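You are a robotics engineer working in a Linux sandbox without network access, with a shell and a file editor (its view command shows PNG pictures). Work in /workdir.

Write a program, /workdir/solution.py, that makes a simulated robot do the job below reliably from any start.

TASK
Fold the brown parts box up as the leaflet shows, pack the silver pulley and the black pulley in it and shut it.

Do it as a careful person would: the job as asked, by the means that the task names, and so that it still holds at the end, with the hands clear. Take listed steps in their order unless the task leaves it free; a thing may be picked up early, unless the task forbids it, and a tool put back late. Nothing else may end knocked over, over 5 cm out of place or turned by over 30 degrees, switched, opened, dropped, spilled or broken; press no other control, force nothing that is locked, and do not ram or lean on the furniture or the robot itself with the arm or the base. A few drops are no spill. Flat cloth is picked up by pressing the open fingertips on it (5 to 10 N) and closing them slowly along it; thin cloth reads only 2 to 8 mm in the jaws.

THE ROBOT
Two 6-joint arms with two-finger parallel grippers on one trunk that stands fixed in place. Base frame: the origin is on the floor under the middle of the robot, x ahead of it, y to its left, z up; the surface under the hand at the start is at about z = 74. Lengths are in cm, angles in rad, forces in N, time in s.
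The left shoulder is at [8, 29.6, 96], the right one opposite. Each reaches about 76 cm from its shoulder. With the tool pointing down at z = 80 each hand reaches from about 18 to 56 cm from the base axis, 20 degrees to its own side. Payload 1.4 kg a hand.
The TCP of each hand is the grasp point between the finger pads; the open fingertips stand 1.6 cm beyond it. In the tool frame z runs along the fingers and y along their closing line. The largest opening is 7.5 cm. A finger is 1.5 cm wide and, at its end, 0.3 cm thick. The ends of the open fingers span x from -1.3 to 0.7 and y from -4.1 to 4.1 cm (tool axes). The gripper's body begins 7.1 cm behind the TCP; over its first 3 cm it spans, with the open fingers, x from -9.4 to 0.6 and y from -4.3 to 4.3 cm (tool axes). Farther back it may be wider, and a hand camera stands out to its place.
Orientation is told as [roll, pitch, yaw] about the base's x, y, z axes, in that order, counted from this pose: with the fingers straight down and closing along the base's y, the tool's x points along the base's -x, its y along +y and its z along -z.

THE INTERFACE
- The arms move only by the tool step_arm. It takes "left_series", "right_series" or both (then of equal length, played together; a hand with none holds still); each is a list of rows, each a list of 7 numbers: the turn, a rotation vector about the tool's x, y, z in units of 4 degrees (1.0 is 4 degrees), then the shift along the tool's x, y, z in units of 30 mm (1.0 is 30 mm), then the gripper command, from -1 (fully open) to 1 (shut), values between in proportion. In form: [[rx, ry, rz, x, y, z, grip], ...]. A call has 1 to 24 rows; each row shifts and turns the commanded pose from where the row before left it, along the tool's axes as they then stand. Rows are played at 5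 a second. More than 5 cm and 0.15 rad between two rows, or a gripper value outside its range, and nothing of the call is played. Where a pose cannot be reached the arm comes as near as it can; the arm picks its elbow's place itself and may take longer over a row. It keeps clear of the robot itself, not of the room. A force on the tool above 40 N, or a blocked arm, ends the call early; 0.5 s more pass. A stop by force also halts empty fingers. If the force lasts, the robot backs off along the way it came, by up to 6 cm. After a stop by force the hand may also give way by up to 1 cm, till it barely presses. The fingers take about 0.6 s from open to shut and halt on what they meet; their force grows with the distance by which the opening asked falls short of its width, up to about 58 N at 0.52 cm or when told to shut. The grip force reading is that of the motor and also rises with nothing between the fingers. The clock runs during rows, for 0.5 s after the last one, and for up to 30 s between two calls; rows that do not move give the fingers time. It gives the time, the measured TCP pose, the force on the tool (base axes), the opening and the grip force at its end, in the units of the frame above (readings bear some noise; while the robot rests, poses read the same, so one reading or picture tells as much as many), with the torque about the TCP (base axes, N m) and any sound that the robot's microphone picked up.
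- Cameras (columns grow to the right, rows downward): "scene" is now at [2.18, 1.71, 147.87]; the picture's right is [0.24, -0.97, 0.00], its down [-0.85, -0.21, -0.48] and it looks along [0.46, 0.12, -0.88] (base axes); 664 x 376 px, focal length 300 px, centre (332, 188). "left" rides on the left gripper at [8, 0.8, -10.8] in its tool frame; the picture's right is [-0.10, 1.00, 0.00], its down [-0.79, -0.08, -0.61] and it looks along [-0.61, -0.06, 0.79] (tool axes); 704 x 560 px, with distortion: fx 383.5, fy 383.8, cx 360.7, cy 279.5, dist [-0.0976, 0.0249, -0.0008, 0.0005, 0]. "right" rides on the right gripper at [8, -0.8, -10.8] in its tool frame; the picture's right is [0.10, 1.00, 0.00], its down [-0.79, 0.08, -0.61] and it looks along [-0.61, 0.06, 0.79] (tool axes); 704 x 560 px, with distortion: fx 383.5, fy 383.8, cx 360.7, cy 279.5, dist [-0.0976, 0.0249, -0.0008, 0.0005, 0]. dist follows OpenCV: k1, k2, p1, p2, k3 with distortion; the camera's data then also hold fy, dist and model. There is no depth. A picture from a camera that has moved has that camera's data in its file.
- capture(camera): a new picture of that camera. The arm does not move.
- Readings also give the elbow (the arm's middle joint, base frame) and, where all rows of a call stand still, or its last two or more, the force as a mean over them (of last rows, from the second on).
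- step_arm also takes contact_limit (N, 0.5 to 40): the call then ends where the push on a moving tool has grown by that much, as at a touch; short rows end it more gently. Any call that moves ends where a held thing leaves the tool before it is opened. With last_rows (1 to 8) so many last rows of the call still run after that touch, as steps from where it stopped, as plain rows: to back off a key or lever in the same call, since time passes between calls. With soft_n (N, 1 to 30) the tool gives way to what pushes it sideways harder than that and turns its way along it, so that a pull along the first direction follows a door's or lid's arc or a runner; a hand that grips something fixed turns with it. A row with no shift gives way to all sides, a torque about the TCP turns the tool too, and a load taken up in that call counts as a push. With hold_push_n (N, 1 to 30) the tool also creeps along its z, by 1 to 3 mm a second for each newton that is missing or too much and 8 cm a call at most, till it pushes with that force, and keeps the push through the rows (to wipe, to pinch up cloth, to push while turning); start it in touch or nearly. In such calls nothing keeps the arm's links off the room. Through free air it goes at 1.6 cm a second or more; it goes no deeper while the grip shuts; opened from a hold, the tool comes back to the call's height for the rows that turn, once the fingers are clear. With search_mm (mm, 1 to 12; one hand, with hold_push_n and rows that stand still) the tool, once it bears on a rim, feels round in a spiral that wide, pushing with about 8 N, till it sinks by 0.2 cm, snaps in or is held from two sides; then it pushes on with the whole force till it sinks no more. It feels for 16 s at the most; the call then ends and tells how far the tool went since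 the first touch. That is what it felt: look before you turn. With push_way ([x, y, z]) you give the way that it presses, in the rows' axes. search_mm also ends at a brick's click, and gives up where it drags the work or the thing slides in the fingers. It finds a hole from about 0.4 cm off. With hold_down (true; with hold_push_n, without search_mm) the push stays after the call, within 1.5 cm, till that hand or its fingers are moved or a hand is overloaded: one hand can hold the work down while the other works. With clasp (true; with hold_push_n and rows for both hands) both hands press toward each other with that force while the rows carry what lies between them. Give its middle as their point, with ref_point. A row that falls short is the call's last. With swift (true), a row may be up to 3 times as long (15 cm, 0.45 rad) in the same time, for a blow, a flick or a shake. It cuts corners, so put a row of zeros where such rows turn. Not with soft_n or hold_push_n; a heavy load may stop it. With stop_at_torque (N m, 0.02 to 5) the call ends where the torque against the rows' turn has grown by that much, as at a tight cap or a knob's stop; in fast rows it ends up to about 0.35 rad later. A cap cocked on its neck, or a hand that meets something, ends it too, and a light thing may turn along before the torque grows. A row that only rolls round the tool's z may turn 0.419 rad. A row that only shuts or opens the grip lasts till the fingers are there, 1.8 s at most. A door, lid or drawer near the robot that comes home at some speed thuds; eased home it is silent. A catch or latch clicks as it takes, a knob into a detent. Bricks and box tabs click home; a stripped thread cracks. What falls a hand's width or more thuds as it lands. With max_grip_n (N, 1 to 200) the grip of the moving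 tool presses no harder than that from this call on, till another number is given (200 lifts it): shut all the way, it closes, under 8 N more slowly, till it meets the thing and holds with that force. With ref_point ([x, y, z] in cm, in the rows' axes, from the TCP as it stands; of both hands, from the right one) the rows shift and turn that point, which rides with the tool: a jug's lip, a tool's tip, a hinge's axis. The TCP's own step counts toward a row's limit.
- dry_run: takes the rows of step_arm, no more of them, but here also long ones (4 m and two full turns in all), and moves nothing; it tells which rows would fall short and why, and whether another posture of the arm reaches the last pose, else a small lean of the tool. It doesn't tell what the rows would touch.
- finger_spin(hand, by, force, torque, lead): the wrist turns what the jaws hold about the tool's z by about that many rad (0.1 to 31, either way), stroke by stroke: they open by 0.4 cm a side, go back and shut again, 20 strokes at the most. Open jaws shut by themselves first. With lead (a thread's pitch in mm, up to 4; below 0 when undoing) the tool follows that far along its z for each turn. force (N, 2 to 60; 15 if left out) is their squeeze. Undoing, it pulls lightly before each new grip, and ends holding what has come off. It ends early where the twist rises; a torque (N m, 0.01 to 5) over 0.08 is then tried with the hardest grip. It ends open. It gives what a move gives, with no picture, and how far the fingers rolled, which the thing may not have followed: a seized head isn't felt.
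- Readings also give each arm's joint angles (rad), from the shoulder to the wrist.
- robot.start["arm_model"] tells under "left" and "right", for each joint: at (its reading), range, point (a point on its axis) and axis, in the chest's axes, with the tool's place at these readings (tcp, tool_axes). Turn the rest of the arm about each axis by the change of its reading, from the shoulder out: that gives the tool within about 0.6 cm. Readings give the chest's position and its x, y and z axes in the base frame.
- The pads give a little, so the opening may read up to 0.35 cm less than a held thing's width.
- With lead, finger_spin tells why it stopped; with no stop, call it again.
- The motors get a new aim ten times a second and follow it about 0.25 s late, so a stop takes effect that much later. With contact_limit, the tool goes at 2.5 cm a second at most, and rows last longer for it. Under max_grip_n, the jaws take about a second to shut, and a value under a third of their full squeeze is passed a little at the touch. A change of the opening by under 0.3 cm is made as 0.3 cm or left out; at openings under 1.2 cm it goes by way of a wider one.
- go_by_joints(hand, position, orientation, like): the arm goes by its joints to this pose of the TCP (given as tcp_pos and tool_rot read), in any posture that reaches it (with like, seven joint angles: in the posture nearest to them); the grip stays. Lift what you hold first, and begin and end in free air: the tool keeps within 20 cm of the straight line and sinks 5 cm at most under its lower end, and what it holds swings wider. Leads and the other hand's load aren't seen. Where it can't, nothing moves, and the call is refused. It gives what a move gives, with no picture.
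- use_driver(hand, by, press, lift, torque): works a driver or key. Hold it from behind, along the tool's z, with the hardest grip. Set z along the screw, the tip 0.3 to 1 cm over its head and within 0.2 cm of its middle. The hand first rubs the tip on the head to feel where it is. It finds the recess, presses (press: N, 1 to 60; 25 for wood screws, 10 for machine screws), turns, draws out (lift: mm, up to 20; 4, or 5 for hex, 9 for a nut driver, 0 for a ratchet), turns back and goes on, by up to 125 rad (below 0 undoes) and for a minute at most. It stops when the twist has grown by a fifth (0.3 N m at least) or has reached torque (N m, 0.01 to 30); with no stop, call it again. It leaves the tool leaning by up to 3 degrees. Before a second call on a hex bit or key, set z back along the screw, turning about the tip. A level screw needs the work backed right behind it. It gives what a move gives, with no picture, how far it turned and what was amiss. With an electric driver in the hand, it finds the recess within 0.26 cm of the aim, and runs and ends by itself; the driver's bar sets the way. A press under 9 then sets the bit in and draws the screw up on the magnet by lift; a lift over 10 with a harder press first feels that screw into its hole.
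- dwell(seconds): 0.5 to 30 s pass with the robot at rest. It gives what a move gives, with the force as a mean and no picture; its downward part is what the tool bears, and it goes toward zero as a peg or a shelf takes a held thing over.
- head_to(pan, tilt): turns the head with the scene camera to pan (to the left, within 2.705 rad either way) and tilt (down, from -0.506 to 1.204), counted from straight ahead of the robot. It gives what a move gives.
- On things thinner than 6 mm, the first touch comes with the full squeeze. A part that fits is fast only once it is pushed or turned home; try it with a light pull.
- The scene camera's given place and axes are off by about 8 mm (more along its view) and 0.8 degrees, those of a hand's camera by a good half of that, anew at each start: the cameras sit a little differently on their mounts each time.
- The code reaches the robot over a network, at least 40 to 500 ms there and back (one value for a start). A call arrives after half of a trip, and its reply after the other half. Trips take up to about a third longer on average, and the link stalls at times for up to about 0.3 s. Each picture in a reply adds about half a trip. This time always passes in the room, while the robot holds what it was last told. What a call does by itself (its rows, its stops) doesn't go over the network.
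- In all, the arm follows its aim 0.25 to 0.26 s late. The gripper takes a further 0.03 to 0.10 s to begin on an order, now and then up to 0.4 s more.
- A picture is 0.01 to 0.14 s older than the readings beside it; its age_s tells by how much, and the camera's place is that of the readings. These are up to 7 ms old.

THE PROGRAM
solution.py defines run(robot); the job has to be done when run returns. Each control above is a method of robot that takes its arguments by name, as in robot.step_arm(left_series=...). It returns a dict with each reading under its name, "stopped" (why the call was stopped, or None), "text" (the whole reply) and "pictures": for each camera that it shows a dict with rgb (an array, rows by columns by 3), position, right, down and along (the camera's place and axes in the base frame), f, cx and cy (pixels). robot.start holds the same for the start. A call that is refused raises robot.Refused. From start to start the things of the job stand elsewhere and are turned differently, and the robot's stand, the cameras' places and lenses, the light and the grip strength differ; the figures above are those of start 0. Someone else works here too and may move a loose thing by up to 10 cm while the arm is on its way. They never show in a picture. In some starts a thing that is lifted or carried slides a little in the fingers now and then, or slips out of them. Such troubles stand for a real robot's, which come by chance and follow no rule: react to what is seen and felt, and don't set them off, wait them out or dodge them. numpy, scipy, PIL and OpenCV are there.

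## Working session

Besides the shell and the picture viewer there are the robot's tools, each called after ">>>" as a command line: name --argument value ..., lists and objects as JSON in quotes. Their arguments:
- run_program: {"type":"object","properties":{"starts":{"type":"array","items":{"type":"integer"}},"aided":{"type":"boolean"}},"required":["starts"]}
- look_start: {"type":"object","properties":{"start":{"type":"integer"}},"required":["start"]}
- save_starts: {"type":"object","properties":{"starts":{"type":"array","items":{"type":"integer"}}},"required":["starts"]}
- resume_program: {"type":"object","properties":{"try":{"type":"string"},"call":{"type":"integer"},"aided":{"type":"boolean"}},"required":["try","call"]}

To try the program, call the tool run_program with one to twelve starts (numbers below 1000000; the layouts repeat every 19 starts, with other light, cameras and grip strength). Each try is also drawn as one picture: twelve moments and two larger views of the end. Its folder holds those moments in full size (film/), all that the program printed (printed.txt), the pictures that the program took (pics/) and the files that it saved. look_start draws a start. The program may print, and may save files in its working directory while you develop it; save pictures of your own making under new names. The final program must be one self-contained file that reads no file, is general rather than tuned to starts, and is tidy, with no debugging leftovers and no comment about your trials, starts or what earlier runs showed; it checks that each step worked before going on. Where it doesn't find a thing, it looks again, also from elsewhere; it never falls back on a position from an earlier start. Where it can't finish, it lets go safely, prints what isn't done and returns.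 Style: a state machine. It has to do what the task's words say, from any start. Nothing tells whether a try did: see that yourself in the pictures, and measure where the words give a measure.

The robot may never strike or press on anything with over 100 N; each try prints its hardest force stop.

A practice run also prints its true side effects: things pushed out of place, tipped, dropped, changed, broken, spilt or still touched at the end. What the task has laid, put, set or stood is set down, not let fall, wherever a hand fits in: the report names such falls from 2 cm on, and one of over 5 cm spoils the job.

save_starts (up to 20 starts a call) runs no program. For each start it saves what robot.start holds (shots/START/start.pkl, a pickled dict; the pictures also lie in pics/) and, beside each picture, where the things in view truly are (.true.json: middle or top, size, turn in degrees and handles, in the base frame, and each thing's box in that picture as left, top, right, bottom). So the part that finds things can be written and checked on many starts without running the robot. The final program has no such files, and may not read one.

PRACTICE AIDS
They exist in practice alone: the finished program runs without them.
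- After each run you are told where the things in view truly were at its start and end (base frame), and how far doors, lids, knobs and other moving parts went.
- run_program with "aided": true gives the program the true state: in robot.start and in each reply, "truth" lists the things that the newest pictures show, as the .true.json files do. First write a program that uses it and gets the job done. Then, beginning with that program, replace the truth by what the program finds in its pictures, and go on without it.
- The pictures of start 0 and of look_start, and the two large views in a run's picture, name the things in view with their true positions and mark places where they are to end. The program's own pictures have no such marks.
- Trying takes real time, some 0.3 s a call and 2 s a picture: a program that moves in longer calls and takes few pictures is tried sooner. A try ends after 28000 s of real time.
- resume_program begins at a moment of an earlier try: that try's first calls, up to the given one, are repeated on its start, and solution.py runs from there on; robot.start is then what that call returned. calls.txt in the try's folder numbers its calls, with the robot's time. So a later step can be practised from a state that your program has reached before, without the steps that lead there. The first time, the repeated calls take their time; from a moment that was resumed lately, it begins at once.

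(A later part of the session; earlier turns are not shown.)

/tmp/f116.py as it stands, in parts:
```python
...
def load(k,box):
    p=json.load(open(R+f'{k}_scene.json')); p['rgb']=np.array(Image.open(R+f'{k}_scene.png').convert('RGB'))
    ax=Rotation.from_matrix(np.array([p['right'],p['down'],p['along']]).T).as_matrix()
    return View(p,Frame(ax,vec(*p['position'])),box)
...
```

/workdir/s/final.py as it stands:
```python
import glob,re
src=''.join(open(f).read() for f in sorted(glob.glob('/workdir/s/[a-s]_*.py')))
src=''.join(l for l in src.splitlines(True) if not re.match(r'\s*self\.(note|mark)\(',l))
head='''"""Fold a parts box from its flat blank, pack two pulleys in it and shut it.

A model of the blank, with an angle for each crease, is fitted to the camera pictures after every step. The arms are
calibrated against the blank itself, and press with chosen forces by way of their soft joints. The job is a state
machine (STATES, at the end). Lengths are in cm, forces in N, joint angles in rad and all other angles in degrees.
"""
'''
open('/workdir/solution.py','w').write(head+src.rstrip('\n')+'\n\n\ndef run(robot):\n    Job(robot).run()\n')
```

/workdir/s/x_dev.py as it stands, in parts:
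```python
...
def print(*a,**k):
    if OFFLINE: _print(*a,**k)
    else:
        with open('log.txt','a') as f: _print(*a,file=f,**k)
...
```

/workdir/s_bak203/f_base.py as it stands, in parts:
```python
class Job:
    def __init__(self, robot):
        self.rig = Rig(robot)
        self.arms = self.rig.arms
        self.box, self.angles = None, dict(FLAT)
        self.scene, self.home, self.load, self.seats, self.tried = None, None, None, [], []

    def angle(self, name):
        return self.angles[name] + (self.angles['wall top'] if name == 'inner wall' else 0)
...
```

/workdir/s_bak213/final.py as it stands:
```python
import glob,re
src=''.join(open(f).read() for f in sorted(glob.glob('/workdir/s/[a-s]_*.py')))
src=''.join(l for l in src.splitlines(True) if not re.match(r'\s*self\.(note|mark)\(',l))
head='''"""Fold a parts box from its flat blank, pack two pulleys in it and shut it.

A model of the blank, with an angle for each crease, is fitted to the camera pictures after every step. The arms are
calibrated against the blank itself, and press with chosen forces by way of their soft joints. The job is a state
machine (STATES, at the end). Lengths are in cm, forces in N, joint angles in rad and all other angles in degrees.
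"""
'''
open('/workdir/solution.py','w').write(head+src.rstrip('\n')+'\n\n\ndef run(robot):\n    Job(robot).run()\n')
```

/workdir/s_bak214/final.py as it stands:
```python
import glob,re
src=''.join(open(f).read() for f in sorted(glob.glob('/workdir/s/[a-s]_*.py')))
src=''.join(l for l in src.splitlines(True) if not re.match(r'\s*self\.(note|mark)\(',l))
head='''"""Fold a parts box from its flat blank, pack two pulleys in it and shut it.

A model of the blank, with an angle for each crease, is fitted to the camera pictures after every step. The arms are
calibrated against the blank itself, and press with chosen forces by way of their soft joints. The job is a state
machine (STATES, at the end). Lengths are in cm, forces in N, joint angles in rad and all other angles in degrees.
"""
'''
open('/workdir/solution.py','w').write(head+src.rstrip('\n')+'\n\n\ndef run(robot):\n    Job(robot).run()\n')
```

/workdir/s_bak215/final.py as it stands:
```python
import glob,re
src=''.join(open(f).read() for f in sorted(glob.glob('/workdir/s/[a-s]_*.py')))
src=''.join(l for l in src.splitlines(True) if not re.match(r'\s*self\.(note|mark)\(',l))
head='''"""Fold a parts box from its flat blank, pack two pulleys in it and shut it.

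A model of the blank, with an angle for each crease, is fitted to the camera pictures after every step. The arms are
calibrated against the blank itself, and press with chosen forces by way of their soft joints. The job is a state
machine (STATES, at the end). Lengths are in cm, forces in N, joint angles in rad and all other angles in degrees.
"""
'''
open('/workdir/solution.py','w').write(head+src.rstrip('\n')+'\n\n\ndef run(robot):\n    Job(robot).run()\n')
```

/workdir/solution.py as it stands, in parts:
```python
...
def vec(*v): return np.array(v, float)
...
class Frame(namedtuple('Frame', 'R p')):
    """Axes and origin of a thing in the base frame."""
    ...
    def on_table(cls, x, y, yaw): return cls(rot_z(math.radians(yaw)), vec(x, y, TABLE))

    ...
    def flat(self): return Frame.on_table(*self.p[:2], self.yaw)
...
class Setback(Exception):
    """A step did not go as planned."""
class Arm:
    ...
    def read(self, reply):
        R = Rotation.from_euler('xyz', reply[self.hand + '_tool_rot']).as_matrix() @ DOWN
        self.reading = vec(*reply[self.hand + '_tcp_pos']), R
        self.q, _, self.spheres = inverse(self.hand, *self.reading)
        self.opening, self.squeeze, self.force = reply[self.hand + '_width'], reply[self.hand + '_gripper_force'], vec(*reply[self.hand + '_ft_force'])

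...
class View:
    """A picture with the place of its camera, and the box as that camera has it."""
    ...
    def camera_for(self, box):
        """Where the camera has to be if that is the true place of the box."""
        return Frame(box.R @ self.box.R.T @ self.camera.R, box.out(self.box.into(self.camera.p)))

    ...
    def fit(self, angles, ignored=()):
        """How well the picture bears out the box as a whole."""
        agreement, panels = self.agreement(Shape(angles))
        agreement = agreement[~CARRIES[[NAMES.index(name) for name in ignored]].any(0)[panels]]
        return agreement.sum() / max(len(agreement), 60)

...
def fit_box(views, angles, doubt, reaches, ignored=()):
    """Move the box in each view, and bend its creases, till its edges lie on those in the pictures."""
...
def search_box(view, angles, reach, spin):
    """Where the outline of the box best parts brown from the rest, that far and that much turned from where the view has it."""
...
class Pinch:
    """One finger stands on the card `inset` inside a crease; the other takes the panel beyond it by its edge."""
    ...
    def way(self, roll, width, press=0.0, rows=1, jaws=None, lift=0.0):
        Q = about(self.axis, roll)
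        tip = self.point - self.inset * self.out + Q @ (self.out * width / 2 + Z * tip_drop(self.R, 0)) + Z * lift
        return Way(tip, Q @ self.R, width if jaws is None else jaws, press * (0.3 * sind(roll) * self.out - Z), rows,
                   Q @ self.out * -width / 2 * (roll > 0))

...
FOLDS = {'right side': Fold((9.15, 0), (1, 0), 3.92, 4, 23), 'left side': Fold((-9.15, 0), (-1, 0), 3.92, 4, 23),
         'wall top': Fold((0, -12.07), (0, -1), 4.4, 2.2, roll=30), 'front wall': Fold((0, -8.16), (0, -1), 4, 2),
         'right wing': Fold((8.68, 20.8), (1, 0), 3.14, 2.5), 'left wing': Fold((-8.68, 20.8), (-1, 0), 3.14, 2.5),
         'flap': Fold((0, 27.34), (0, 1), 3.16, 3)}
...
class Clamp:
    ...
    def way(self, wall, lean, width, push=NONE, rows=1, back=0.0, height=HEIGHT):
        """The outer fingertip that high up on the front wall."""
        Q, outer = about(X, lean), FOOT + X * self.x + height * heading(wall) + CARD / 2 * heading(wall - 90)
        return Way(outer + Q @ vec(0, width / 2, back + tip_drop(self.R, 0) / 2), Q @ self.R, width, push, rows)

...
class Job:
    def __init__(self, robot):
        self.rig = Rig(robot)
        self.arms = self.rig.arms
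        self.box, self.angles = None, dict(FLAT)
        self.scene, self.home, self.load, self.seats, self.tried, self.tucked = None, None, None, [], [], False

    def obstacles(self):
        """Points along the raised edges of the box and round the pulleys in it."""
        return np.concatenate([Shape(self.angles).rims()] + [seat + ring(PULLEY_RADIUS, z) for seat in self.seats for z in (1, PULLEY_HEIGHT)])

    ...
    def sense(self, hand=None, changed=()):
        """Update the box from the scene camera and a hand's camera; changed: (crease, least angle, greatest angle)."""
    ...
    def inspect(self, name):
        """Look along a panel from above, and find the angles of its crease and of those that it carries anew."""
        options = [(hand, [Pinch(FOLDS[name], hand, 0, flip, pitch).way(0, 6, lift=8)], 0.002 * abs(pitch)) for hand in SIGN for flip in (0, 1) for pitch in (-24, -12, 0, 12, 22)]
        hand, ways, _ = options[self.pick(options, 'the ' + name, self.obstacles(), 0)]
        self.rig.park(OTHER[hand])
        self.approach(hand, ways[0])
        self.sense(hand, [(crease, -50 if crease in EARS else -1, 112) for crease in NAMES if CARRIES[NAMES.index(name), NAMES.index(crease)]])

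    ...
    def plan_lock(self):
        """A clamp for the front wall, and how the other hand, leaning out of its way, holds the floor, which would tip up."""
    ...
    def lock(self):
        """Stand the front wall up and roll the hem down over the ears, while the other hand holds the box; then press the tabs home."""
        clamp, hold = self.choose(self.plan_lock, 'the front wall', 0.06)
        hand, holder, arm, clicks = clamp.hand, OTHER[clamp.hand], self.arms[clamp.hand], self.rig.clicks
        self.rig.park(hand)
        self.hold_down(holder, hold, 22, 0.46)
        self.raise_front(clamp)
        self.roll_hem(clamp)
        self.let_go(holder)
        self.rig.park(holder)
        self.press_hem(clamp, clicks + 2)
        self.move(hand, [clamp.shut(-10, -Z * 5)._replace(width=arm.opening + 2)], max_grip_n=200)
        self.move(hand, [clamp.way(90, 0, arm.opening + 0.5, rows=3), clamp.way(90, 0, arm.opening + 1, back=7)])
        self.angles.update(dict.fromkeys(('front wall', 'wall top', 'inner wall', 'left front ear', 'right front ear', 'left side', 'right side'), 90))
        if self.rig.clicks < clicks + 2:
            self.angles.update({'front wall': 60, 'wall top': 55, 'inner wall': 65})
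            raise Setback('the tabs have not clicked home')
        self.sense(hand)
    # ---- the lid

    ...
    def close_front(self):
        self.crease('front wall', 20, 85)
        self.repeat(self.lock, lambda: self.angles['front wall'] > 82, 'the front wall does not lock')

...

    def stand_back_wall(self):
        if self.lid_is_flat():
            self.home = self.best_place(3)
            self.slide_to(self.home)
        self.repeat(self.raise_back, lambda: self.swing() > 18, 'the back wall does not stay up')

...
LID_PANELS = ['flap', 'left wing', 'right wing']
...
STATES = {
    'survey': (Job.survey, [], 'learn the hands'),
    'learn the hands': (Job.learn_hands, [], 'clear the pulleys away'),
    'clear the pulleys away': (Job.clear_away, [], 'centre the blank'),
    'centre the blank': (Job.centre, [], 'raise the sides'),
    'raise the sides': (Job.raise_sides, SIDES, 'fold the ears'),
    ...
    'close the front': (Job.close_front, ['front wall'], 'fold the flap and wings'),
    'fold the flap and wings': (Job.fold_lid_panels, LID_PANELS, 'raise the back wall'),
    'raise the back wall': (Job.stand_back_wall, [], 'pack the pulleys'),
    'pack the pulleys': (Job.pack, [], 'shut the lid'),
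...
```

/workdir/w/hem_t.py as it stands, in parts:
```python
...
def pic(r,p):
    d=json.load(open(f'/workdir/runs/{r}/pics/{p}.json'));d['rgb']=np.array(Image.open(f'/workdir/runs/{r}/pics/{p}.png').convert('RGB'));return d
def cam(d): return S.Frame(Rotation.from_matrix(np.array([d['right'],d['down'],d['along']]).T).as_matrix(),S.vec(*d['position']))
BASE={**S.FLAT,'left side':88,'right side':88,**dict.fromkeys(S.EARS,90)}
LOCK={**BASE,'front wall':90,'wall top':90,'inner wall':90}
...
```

View /workdir/w/hem_cases.png

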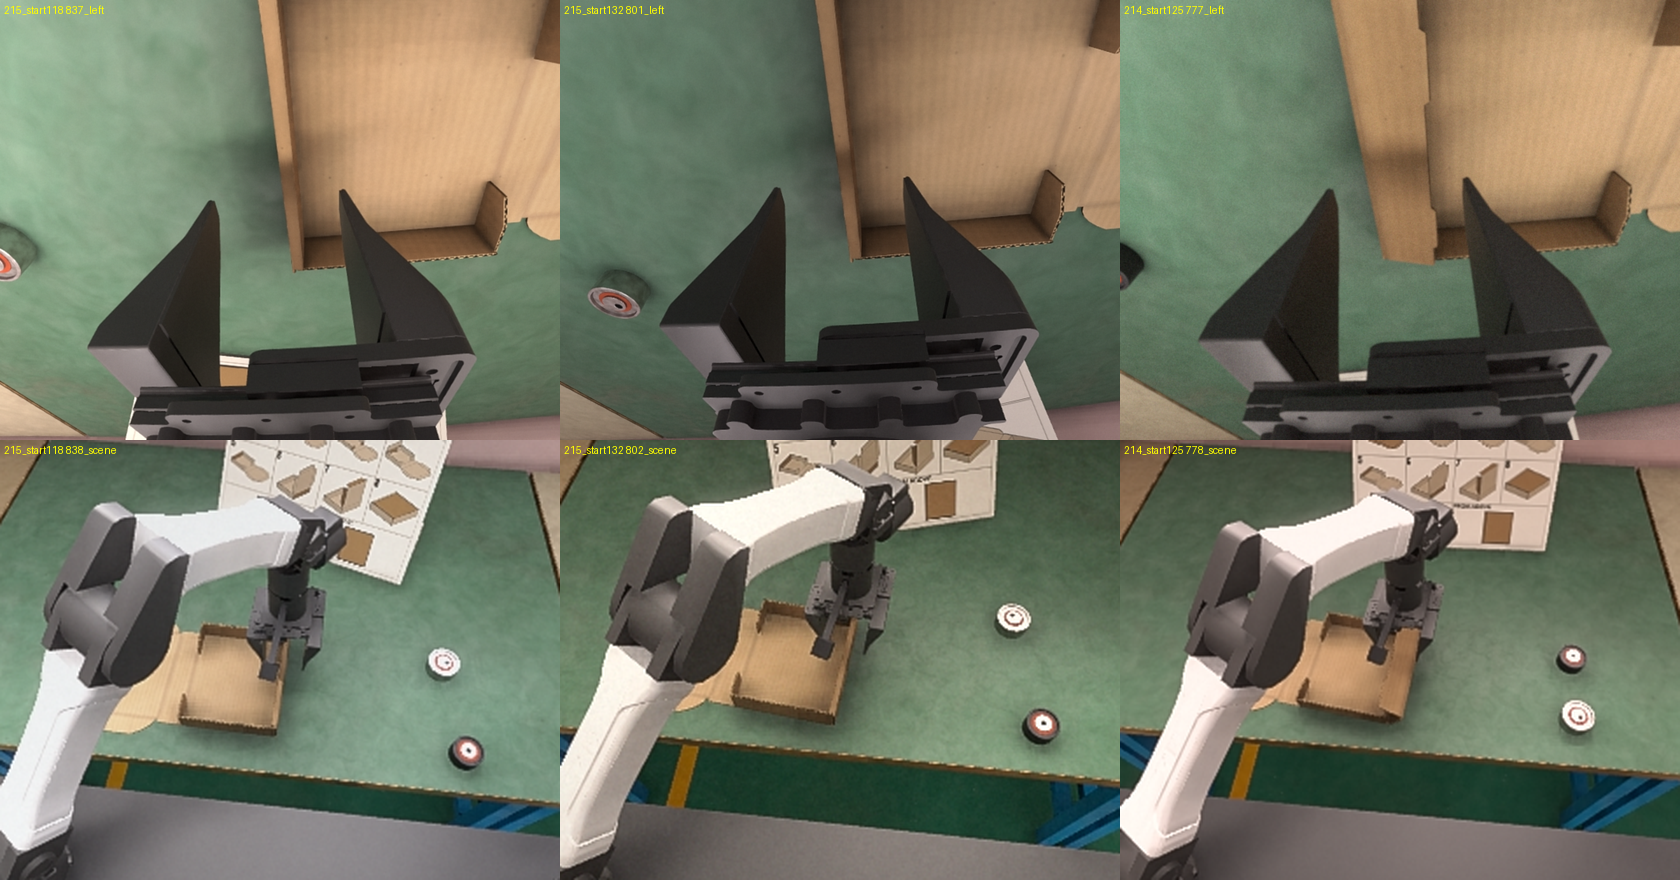

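```bash
cd /workdir; python3 - <<'E'
from PIL import Image, ImageDraw
import glob,os
r='215_start118'
caps=[l.split() for l in open(f'runs/{r}/calls.txt') if 'capture' in l]
pics=sorted([os.path.basename(p) for p in glob.glob(f'runs/{r}/pics/*.png')],key=lambda n:int(n.split('_')[0]))
pics=[p for p in pics if not p.startswith('000')]
sel=[(c[1],p) for c,p in zip(caps,pics) if 1870<=float(c[1])<=2520 and 'scene' in p]
print(len(sel),sel)
sel=sel[:30]
W=Image.new('RGB',(6*330,5*260))
for n,(t,p) in enumerate(sel):
    im=Image.open(f'runs/{r}/pics/{p}').convert('RGB').crop((215,125,405,275)).resize((330,260),Image.LANCZOS)
    ImageDraw.Draw(im).text((4,4),t+' '+p,fill=(255,255,0))
    W.paste(im,((n%6)*330,(n//6)*260))
W.save('w/front118b.png')
E
grep -ci click runs/215_start118/calls.txt
```

```text
31 [('1874.7', '835_scene.png'), ('1879.8', '838_scene.png'), ('1886.3', '841_scene.png'), ('1935.8', '865_scene.png'), ('1937.7', '868_scene.png'), ('1981.6', '878_scene.png'), ('1983.6', '881_scene.png'), ('2016.2', '890_scene.png'), ('2021.6', '893_scene.png'), ('2080.1', '921_scene.png'), ('2082.4', '924_scene.png'), ('2126.2', '934_scene.png'), ('2130.0', '937_scene.png'), ('2166.6', '950_scene.png'), ('2168.9', '953_scene.png'), ('2203.1', '964_scene.png'), ('2205.3', '967_scene.png'), ('2241.3', '980_scene.png'), ('2250.5', '984_scene.png'), ('2307.0', '1011_scene.png'), ('2309.0', '1014_scene.png'), ('2351.8', '1023_scene.png'), ('2353.9', '1026_scene.png'), ('2389.5', '1038_scene.png'), ('2391.6', '1041_scene.png'), ('2427.4', '1053_scene.png'), ('2451.5', '1062_scene.png'), ('2466.0', '1068_scene.png'), ('2511.8', '1082_scene.png'), ('2513.5', '1083_scene.png'), ('2513.8', '1084_scene.png')]
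0
```

View /workdir/w/front118b.png

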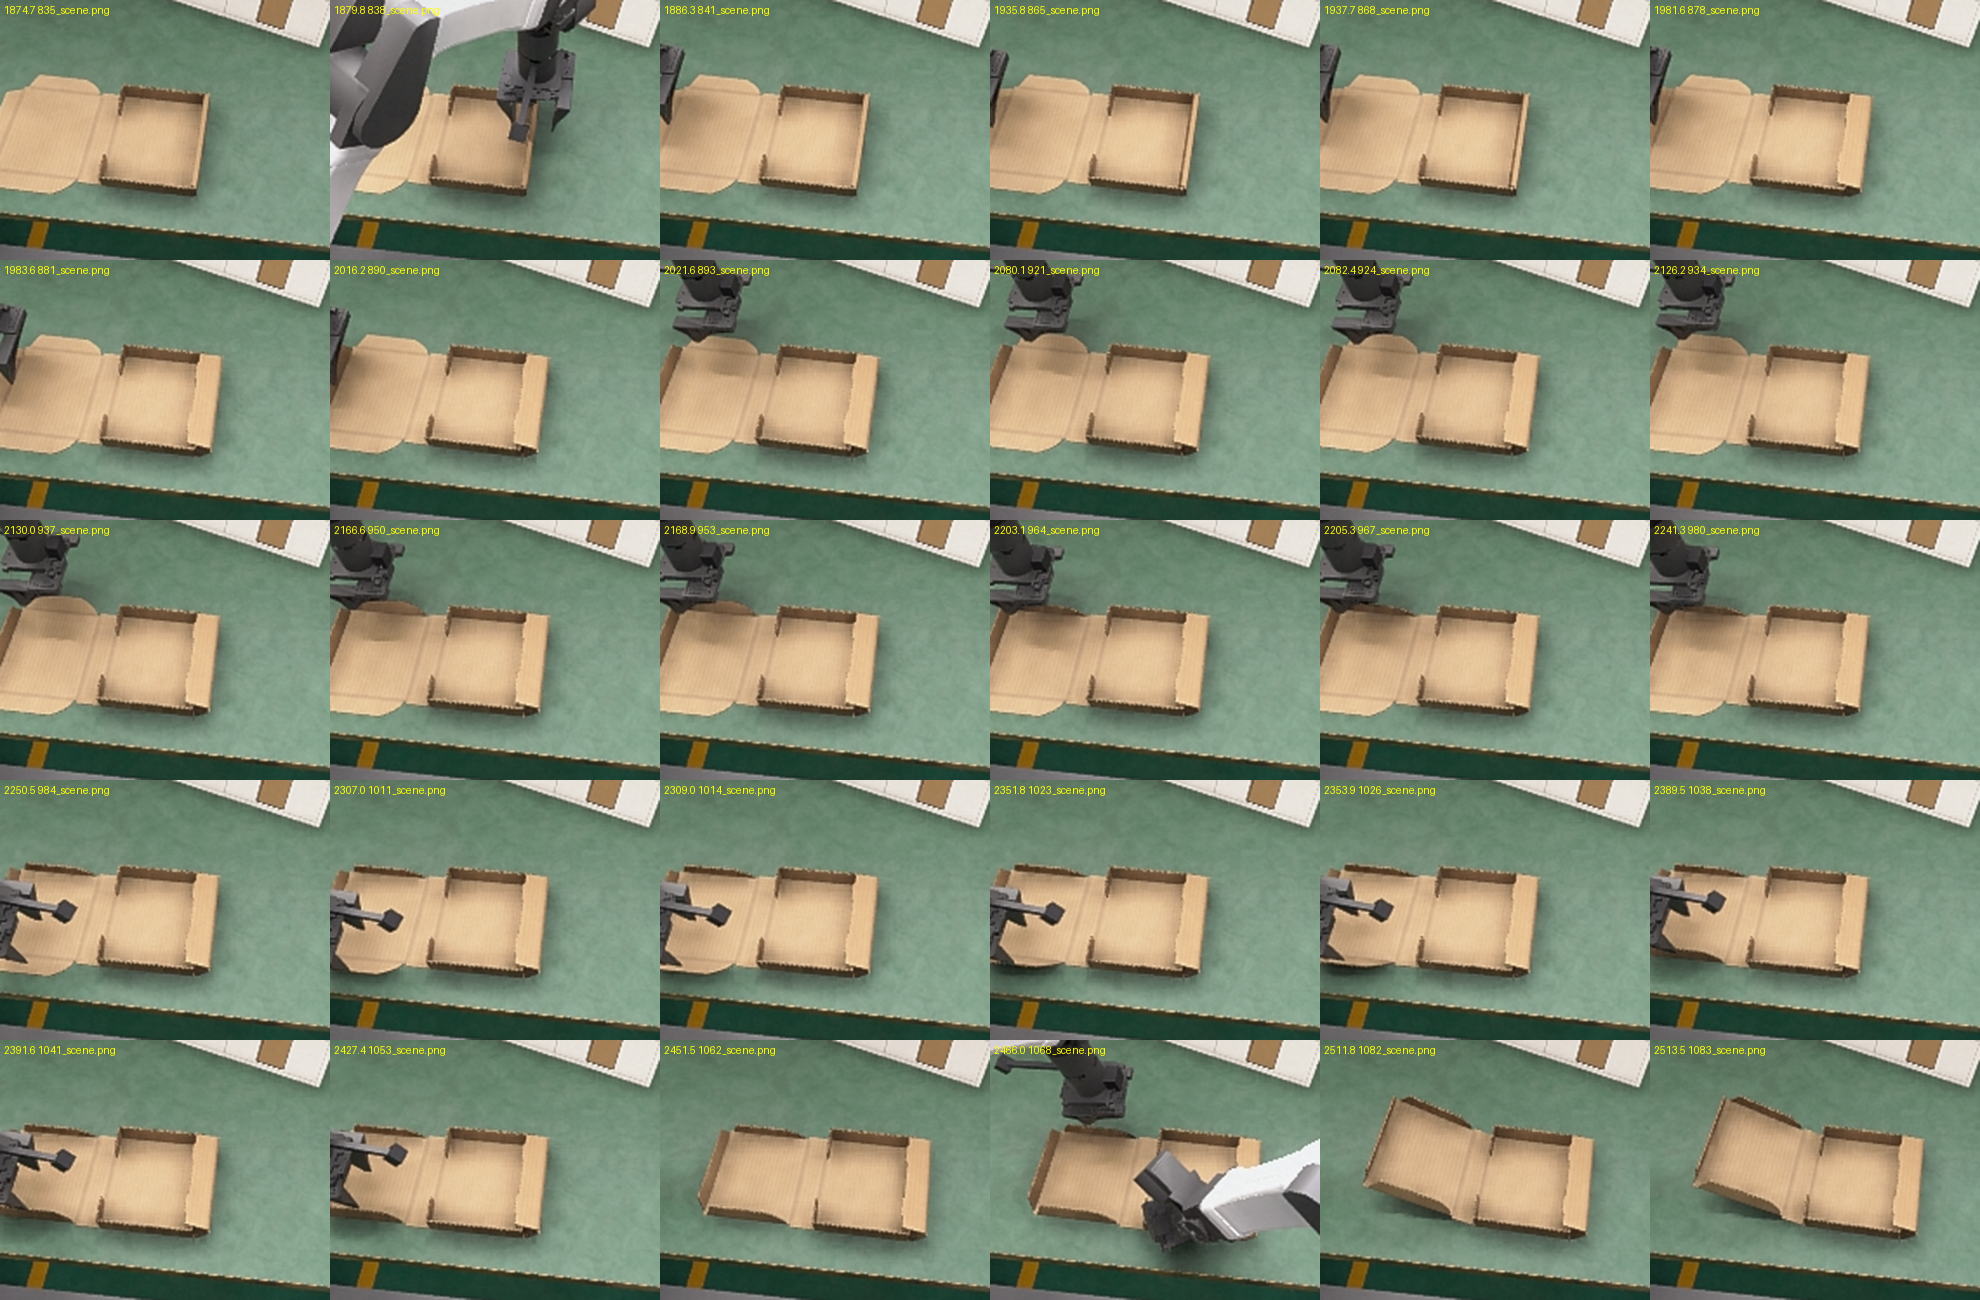

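```bash
cd /workdir; cat > w/hem_t2.py <<'E'
import sys,numpy as np
sys.path.insert(0,'/workdir/w')
from hem_t import S,pic,cam,LOCK,BASE
SPRUNG={**BASE,'front wall':60,'wall top':55,'inner wall':65}
CASES={'118 down':('215_start118','837_left','838_scene','835_scene',LOCK),'132 locked':('215_start132','801_left','802_scene','798_scene',LOCK),'125 sprung':('214_start125','777_left','778_scene','775_scene',SPRUNG)}
F=('front wall','wall top','inner wall')
def best(view,ang,starts,play,reaches):
    out=[]
    for b in starts:
        view.box,view.play=b,play;S.fit_box([view],ang,S.FIXED,reaches);out.append((view.fit(ang),view.box))
    f,view.box=max(out,key=lambda o:o[0]);return f
for case in list(CASES)[int(sys.argv[1])::2]:
    r,h,s,clear,ang=CASES[case];H,C,K=pic(r,h),pic(r,s),pic(r,clear)
    v=S.View(K,cam(K),S.Frame.on_table(40,8,0));b=S.search_box(v,ang,10,21)
    f0=best(v,ang,[S.Frame.on_table(b.p[0]+dx,b.p[1]+dy,b.yaw) for dx,dy in ((0,0),(0,1),(0,-1),(1,0),(-1,0))],S.vec(.015,.015,.06,1.5,1.5,1),(24,12,6,3,2))
    box=v.box.flat();sc=v.camera_for(box)
    w=S.View(H,cam(H),box);b=S.search_box(w,ang,5,9)
    f1=best(w,ang,[S.Frame.on_table(c.p[0]+dx,c.p[1]+dy,c.yaw) for c in (b,box) for dx in (-1.5,0,1.5) for dy in (-1.5,0,1.5)],S.vec(.08,.08,.1,3,3,2),(40,24,12,6,3,2))
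    hc=w.camera_for(box);print(case,'fits',round(f0,2),round(f1,2),flush=True)
    class J(S.Job):
        def __init__(s): pass
        def view(s,c): return S.View(C,sc,s.box) if c=='scene' else S.View(H,hc,s.box)
    for prior in ((90,90,90),(85,86,103),(87,71,62),(95,60,20)):
        for dx,dy in ((0,0),(.3,.4),(-.3,-.4)):
            j=J();j.box=S.Frame.on_table(box.p[0]+dx,box.p[1]+dy,box.yaw);j.angles={**LOCK,**dict(zip(F,prior))}
            j.sense('left',[(c,-1,112) for c in F])
            print(' ',case,prior,(dx,dy),[round(j.angles[k]) for k in F],flush=True)
E
export OMP_NUM_THREADS=1 OPENBLAS_NUM_THREADS=1; time (timeout 170 python3 w/hem_t2.py 0 > w/h0.txt 2>&1 & timeout 170 python3 w/hem_t2.py 1 > w/h1.txt 2>&1; wait); cat w/h0.txt w/h1.txt; sed -n 1089,1121p solution.py; grep -n "^PATIENCE\|^LONGEST" solution.py
```

```text
118 down fits 0.66 0.35
  118 down (90, 90, 90) (0, 0) [87, 103, 89]
  118 down (90, 90, 90) (0.3, 0.4) [86, 103, 89]
  118 down (90, 90, 90) (-0.3, -0.4) [86, 101, 87]
  118 down (85, 86, 103) (0, 0) [86, 91, 105]
  118 down (85, 86, 103) (0.3, 0.4) [86, 91, 105]
  118 down (85, 86, 103) (-0.3, -0.4) [86, 91, 105]
  118 down (87, 71, 62) (0, 0) [89, 71, 32]
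  118 down (87, 71, 62) (0.3, 0.4) [89, 69, 34]
  118 down (87, 71, 62) (-0.3, -0.4) [89, 69, 34]
  118 down (95, 60, 20) (0, 0) [89, 64, 24]
  118 down (95, 60, 20) (0.3, 0.4) [89, 69, 102]
  118 down (95, 60, 20) (-0.3, -0.4) [89, 67, 40]
125 sprung fits 0.67 0.35
  125 sprung (90, 90, 90) (0, 0) [51, 63, 45]
  125 sprung (90, 90, 90) (0.3, 0.4) [50, 63, 45]
  125 sprung (90, 90, 90) (-0.3, -0.4) [52, 62, 45]
  125 sprung (85, 86, 103) (0, 0) [51, 63, 45]
  125 sprung (85, 86, 103) (0.3, 0.4) [51, 62, 45]
  125 sprung (85, 86, 103) (-0.3, -0.4) [52, 62, 45]
  125 sprung (87, 71, 62) (0, 0) [50, 66, 46]
  125 sprung (87, 71, 62) (0.3, 0.4) [48, 65, 42]
  125 sprung (87, 71, 62) (-0.3, -0.4) [50, 66, 46]
  125 sprung (95, 60, 20) (0, 0) [61, 68, 29]
  125 sprung (95, 60, 20) (0.3, 0.4) [62, 71, 26]
  125 sprung (95, 60, 20) (-0.3, -0.4) [61, 70, 29]
132 locked fits 0.69 0.31
  132 locked (90, 90, 90) (0, 0) [85, 103, 86]
  132 locked (90, 90, 90) (0.3, 0.4) [85, 103, 86]
  132 locked (90, 90, 90) (-0.3, -0.4) [85, 103, 86]
  132 locked (85, 86, 103) (0, 0) [86, 94, 103]
  132 locked (85, 86, 103) (0.3, 0.4) [85, 94, 103]
  132 locked (85, 86, 103) (-0.3, -0.4) [94, 85, 104]
  132 locked (87, 71, 62) (0, 0) [86, 78, 109]
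  132 locked (87, 71, 62) (0.3, 0.4) [86, 74, 46]
  132 locked (87, 71, 62) (-0.3, -0.4) [86, 79, 110]
  132 locked (95, 60, 20) (0, 0) [87, 72, 47]
  132 locked (95, 60, 20) (0.3, 0.4) [86, 71, 49]
  132 locked (95, 60, 20) (-0.3, -0.4) [85, 72, 104]
    def choose(self, plan, what, good=0.1):
        """The choice that a plan makes. Where it would be cramped, the box is first slid to a place that suits it."""
        (worth, choice), here = plan(), self.box
        if worth < good:
            best, place = worth + 0.04, None
            for self.box in self.places(here):
                merit = plan()[0] - 0.003 * apart(self.box, here)
                if merit > best:
                    best, place = merit, self.box
                if best > good + 0.03:
                    break
            self.box = here
            if place:
                self.slide_to(place)
                worth, choice = plan()
        if worth == -np.inf:
            raise Setback(f'the hands do not reach {what}')
        return choice

    def places(self, here):
        """Places within reach of both hands where the box fits, the nearest to home first."""
        places = [self.home]
        for y, yaw in product((2, 8, 14), (-16, -8, 0, 8, 16) if self.lid_is_flat() else (here.yaw,)):
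            places += [place for x in np.arange(44, 31, -0.5) for place in [Frame.on_table(x, y, yaw)] if self.fits(place)][::6]
        return sorted(filter(self.fits, places), key=lambda place: apart(place, self.home))

    def lid_is_flat(self): return self.angles['back wall'] + self.angles['lid'] < 10

    def fits(self, box):
        """Whether the box would lie on the mat there, clear of the other things."""
        points = box.out(Shape(self.angles).points()[::6] * [1, 1, 0])
        return self.rig.bench.on_mat(points).min() > -0.5 and self.rig.bench.gap(points).min() > 1.2

806:PATIENCE = 8        # setbacks in one state
807:LONGEST = 1600      # seconds in one state, after which a setback ends the job
real	0m56.003s
user	1m25.823s
sys	0m0.202s
```

```bash
cd /workdir; diff -rq s s_bak215 | grep -v pycache; python3 - <<'E'
import glob
def sub(old,new):
    hits=[f for f in glob.glob('/workdir/s/[a-s]_*.py') if old in open(f).read()]
    assert len(hits)==1,(old,hits)
    t=open(hits[0]).read(); assert t.count(old)==1
    open(hits[0],'w').write(t.replace(old,new))
sub("self.seats, self.tried, self.tucked = None, None, None, [], [], False\n","self.seats, self.tried = None, None, None, [], []\n        self.latched = self.tucked = False\n")
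sub("            raise Setback('the tabs have not clicked home')\n","            raise Setback('the tabs have not clicked home')\n        self.latched = True\n")
sub("    def stand_back_wall(self):\n",'''    def check_front(self):
        """A hem whose tabs were not heard to click may creep up again. Look at it once more, and lock it anew if it has."""
        if not self.latched:
            self.inspect('front wall')
            self.close_front()

    def stand_back_wall(self):
''')
sub("(Job.fold_lid_panels, LID_PANELS, 'raise the back wall'),\n","(Job.fold_lid_panels, LID_PANELS, 'check the front'),\n    'check the front': (Job.check_front, [], 'raise the back wall'),\n")
E
python3 s/final.py; diff w/solution_215.py solution.py; grep -c latched w/solution_215.py; ls shots | head -3; sed -n 253,271p solution.py; sed -n 338,345p solution.py; sed -n 1057,1089p solution.py
cat > w/flow_t.py <<'E'
import sys,pickle,glob,time,numpy as np,importlib.util
sp=importlib.util.spec_from_file_location('S','/workdir/solution.py');S=importlib.util.module_from_spec(sp);sp.loader.exec_module(S)
class Robot:
    class Refused(Exception): pass
    start=pickle.load(open(sorted(glob.glob('/workdir/shots/*/start.pkl'))[0],'rb'))
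BASE={**S.FLAT,'left side':88,'right side':88,**dict.fromkeys(S.EARS,90)}
LID={'flap':76,'left wing':101,'right wing':90}
F=('front wall','wall top','inner wall')
# planning with the flap and wings up, against the same with them flat
for place in ((40,12.9,-2),(44,13,-5),(41,7,2)):
    for name,lid in (('flat',{}),('up',LID)):
        j=S.Job(Robot());j.box=S.Frame.on_table(*place)
        j.rig.bench=None
        j.angles={**BASE,**lid,**dict(zip(F,(90,90,90)))}
        o=[(h,[S.Pinch(S.FOLDS['front wall'],h,0,f,p).way(0,6,lift=8)],0.002*abs(p)) for h in S.SIGN for f in (0,1) for p in (-24,-12,0,12,22)]
        a=j.best(o,j.obstacles())
        j.angles.update(zip(F,(51,63,45)));t=time.time();w,c=j.plan_lock()
        print(place,name,'inspect',round(float(a[0]),2),'lock',round(float(w),2),c and (c[0].hand,c[0].x,c[1].tip.round(1)),round(time.time()-t,1),'s',flush=True)
# flow of the state machine, with the motions left out
for label,latched,seen in (('clicked',True,None),('standing',False,87),('sprung',False,51)):
    j=S.Job(Robot());log=[];j.latched=latched;j.angles.update(dict.fromkeys(F,90))
    j.inspect=lambda n:(log.append('inspect'),j.angles.update({n:seen}))
    j.lock=lambda:(log.append('lock'),j.angles.update({'front wall':90}))
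    S.STATES['check the front'][0](j);print(label,log)
s,order='survey',[]
while s: order.append(s);s=S.STATES[s][2]
print(order==list(S.STATES),order)
E
timeout 150 python3 w/flow_t.py
```

```text
1006c1006,1007
<         self.scene, self.home, self.load, self.seats, self.tried, self.tucked = None, None, None, [], [], False
---
>         self.scene, self.home, self.load, self.seats, self.tried = None, None, None, [], []
>         self.latched = self.tucked = False
1693a1695
>         self.latched = True
1875a1878,1883
>     def check_front(self):
>         """A hem whose tabs were not heard to click may creep up again. Look at it once more, and lock it anew if it has."""
>         if not self.latched:
>             self.inspect('front wall')
>             self.close_front()
> 
1946c1954,1955
<     'fold the flap and wings': (Job.fold_lid_panels, LID_PANELS, 'raise the back wall'),
---
>     'fold the flap and wings': (Job.fold_lid_panels, LID_PANELS, 'check the front'),
>     'check the front': (Job.check_front, [], 'raise the back wall'),
0
0
1
10
class Arm:
    """One arm: what it was told, what it reads and how its readings differ from the truth."""

    def __init__(self, hand, reply):
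        self.hand = hand
        along, right = unit([-8, -0.8 * SIGN[hand], 10.43]), unit([-0.1 * SIGN[hand], 1, 0])
        self.mount = Frame(np.stack([right, np.cross(along, right), along], 1), vec(8, 0.8 * SIGN[hand], -10.8))
        self.eye, self.apexes = self.mount, []
        self.offset, self.shift = np.zeros(6), np.zeros(3)
        self.read(reply)
        self.width = self.opening
        self.stand_still()

    def read(self, reply):
        R = Rotation.from_euler('xyz', reply[self.hand + '_tool_rot']).as_matrix() @ DOWN
        self.reading = vec(*reply[self.hand + '_tcp_pos']), R
        self.q, _, self.spheres = inverse(self.hand, *self.reading)
        self.opening, self.squeeze, self.force = reply[self.hand + '_width'], reply[self.hand + '_gripper_force'], vec(*reply[self.hand + '_ft_force'])

class Rig:
    """Both arms, moved by fingertip poses."""

    def __init__(self, robot):
        self.robot = robot
        self.arms = {hand: Arm(hand, robot.start) for hand in SIGN}
        self.bench, self.clicks, self.clock = None, 0, robot.start['clock']

    def rate(self, options, avoid=()):
        """options: (hand, ways, penalty); avoid: points to keep clear of. Returns the room that each leaves and the spheres of its arm."""
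        tips, axes, widths = (np.array([[way[k] for way in ways] for _, ways, _ in options], float) for k in range(3))
        room, spheres = np.zeros(len(options)), np.zeros((*widths.shape, len(RADII), 3))
        for hand in SIGN:
            mine = np.array([option[0] == hand for option in options])
            if mine.any():
                margins, spheres[mine] = self.rig.room(hand, self.box.out(tips[mine]), self.box.R @ axes[mine])
                room[mine] = margins.min(1)
        for i in np.nonzero((room > 0) & (len(avoid) > 0))[0]:
            room[i] = min(room[i], 0.08 + gap_to_hand(avoid, tips[i], axes[i], widths[i])[tips[i, :, 2] > 0].min() / 5)
        return room, spheres

    @staticmethod
    def worth(room, penalty): return np.where(room > LEAST_ROOM, np.minimum(room, 0.22) - 2 * np.maximum(0, COMFORT - room) - penalty, -np.inf)

    def best(self, options, avoid=()):
        worth = self.worth(self.rate(options, avoid)[0], [option[2] for option in options])
        return worth.max(), int(np.argmax(worth))

    def best_pair(self, first, second, avoid=(), second_avoid=()):
        """The best two options, one for each hand, that keep clear of each other."""
        (room, spheres), (room2, spheres2) = self.rate(first, avoid), self.rate(second, second_avoid)
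        hands2, penalty2 = np.array([option[0] for option in second]), np.array([option[2] for option in second])
        best = (-np.inf, None)
        for i in np.argsort(-self.worth(room, [option[2] for option in first]))[:150]:
            least, penalty = np.minimum(room[i], room2), first[i][2] + penalty2
            rivals = np.nonzero((hands2 != first[i][0]) & (self.worth(least, penalty) > best[0] + 0.003))[0]
            if len(rivals):
                worth = self.worth(np.minimum(least[rivals], rooms_between(spheres[i], spheres2[rivals])), penalty[rivals])
                best = max(best, (worth.max(), (i, rivals[np.argmax(worth)])), key=lambda b: b[0])
        return best

(40, 12.9, -2) flat inspect 0.22 lock 0.19 ('right', 0, array([0. , 4.7, 0.6])) 0.0 s
(40, 12.9, -2) up inspect 0.22 lock 0.19 ('right', 0, array([0. , 4.7, 0.6])) 0.0 s
(44, 13, -5) flat inspect 0.22 lock 0.19 ('right', 0, array([0. , 4.7, 0.6])) 0.0 s
(44, 13, -5) up inspect 0.22 lock 0.19 ('right', 0, array([0. , 4.7, 0.6])) 0.0 s
(41, 7, 2) flat inspect 0.22 lock 0.19 ('right', 0, array([0. , 4.7, 0.6])) 0.0 s
(41, 7, 2) up inspect 0.22 lock 0.19 ('right', 0, array([0. , 4.7, 0.6])) 0.0 s
clicked []
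standing ['inspect']
sprung ['inspect', 'lock']
True ['survey', 'learn the hands', 'clear the pulleys away', 'centre the blank', 'raise the sides', 'fold the ears', 'bend the hem', 'close the front', 'fold the flap and wings', 'check the front', 'raise the back wall', 'pack the pulleys', 'shut the lid']
```

```bash
cd /workdir; python3 -c "import ast;ast.parse(open('solution.py').read());print('parses')"; grep -nE "open\(|truth'|pickle|imwrite|\.save\(|self\.(note|mark)\(|DevJob" solution.py; tail -4 solution.py; cp solution.py w/solution_216.py
```

```text
parses


def run(robot):
    Job(robot).run()
```

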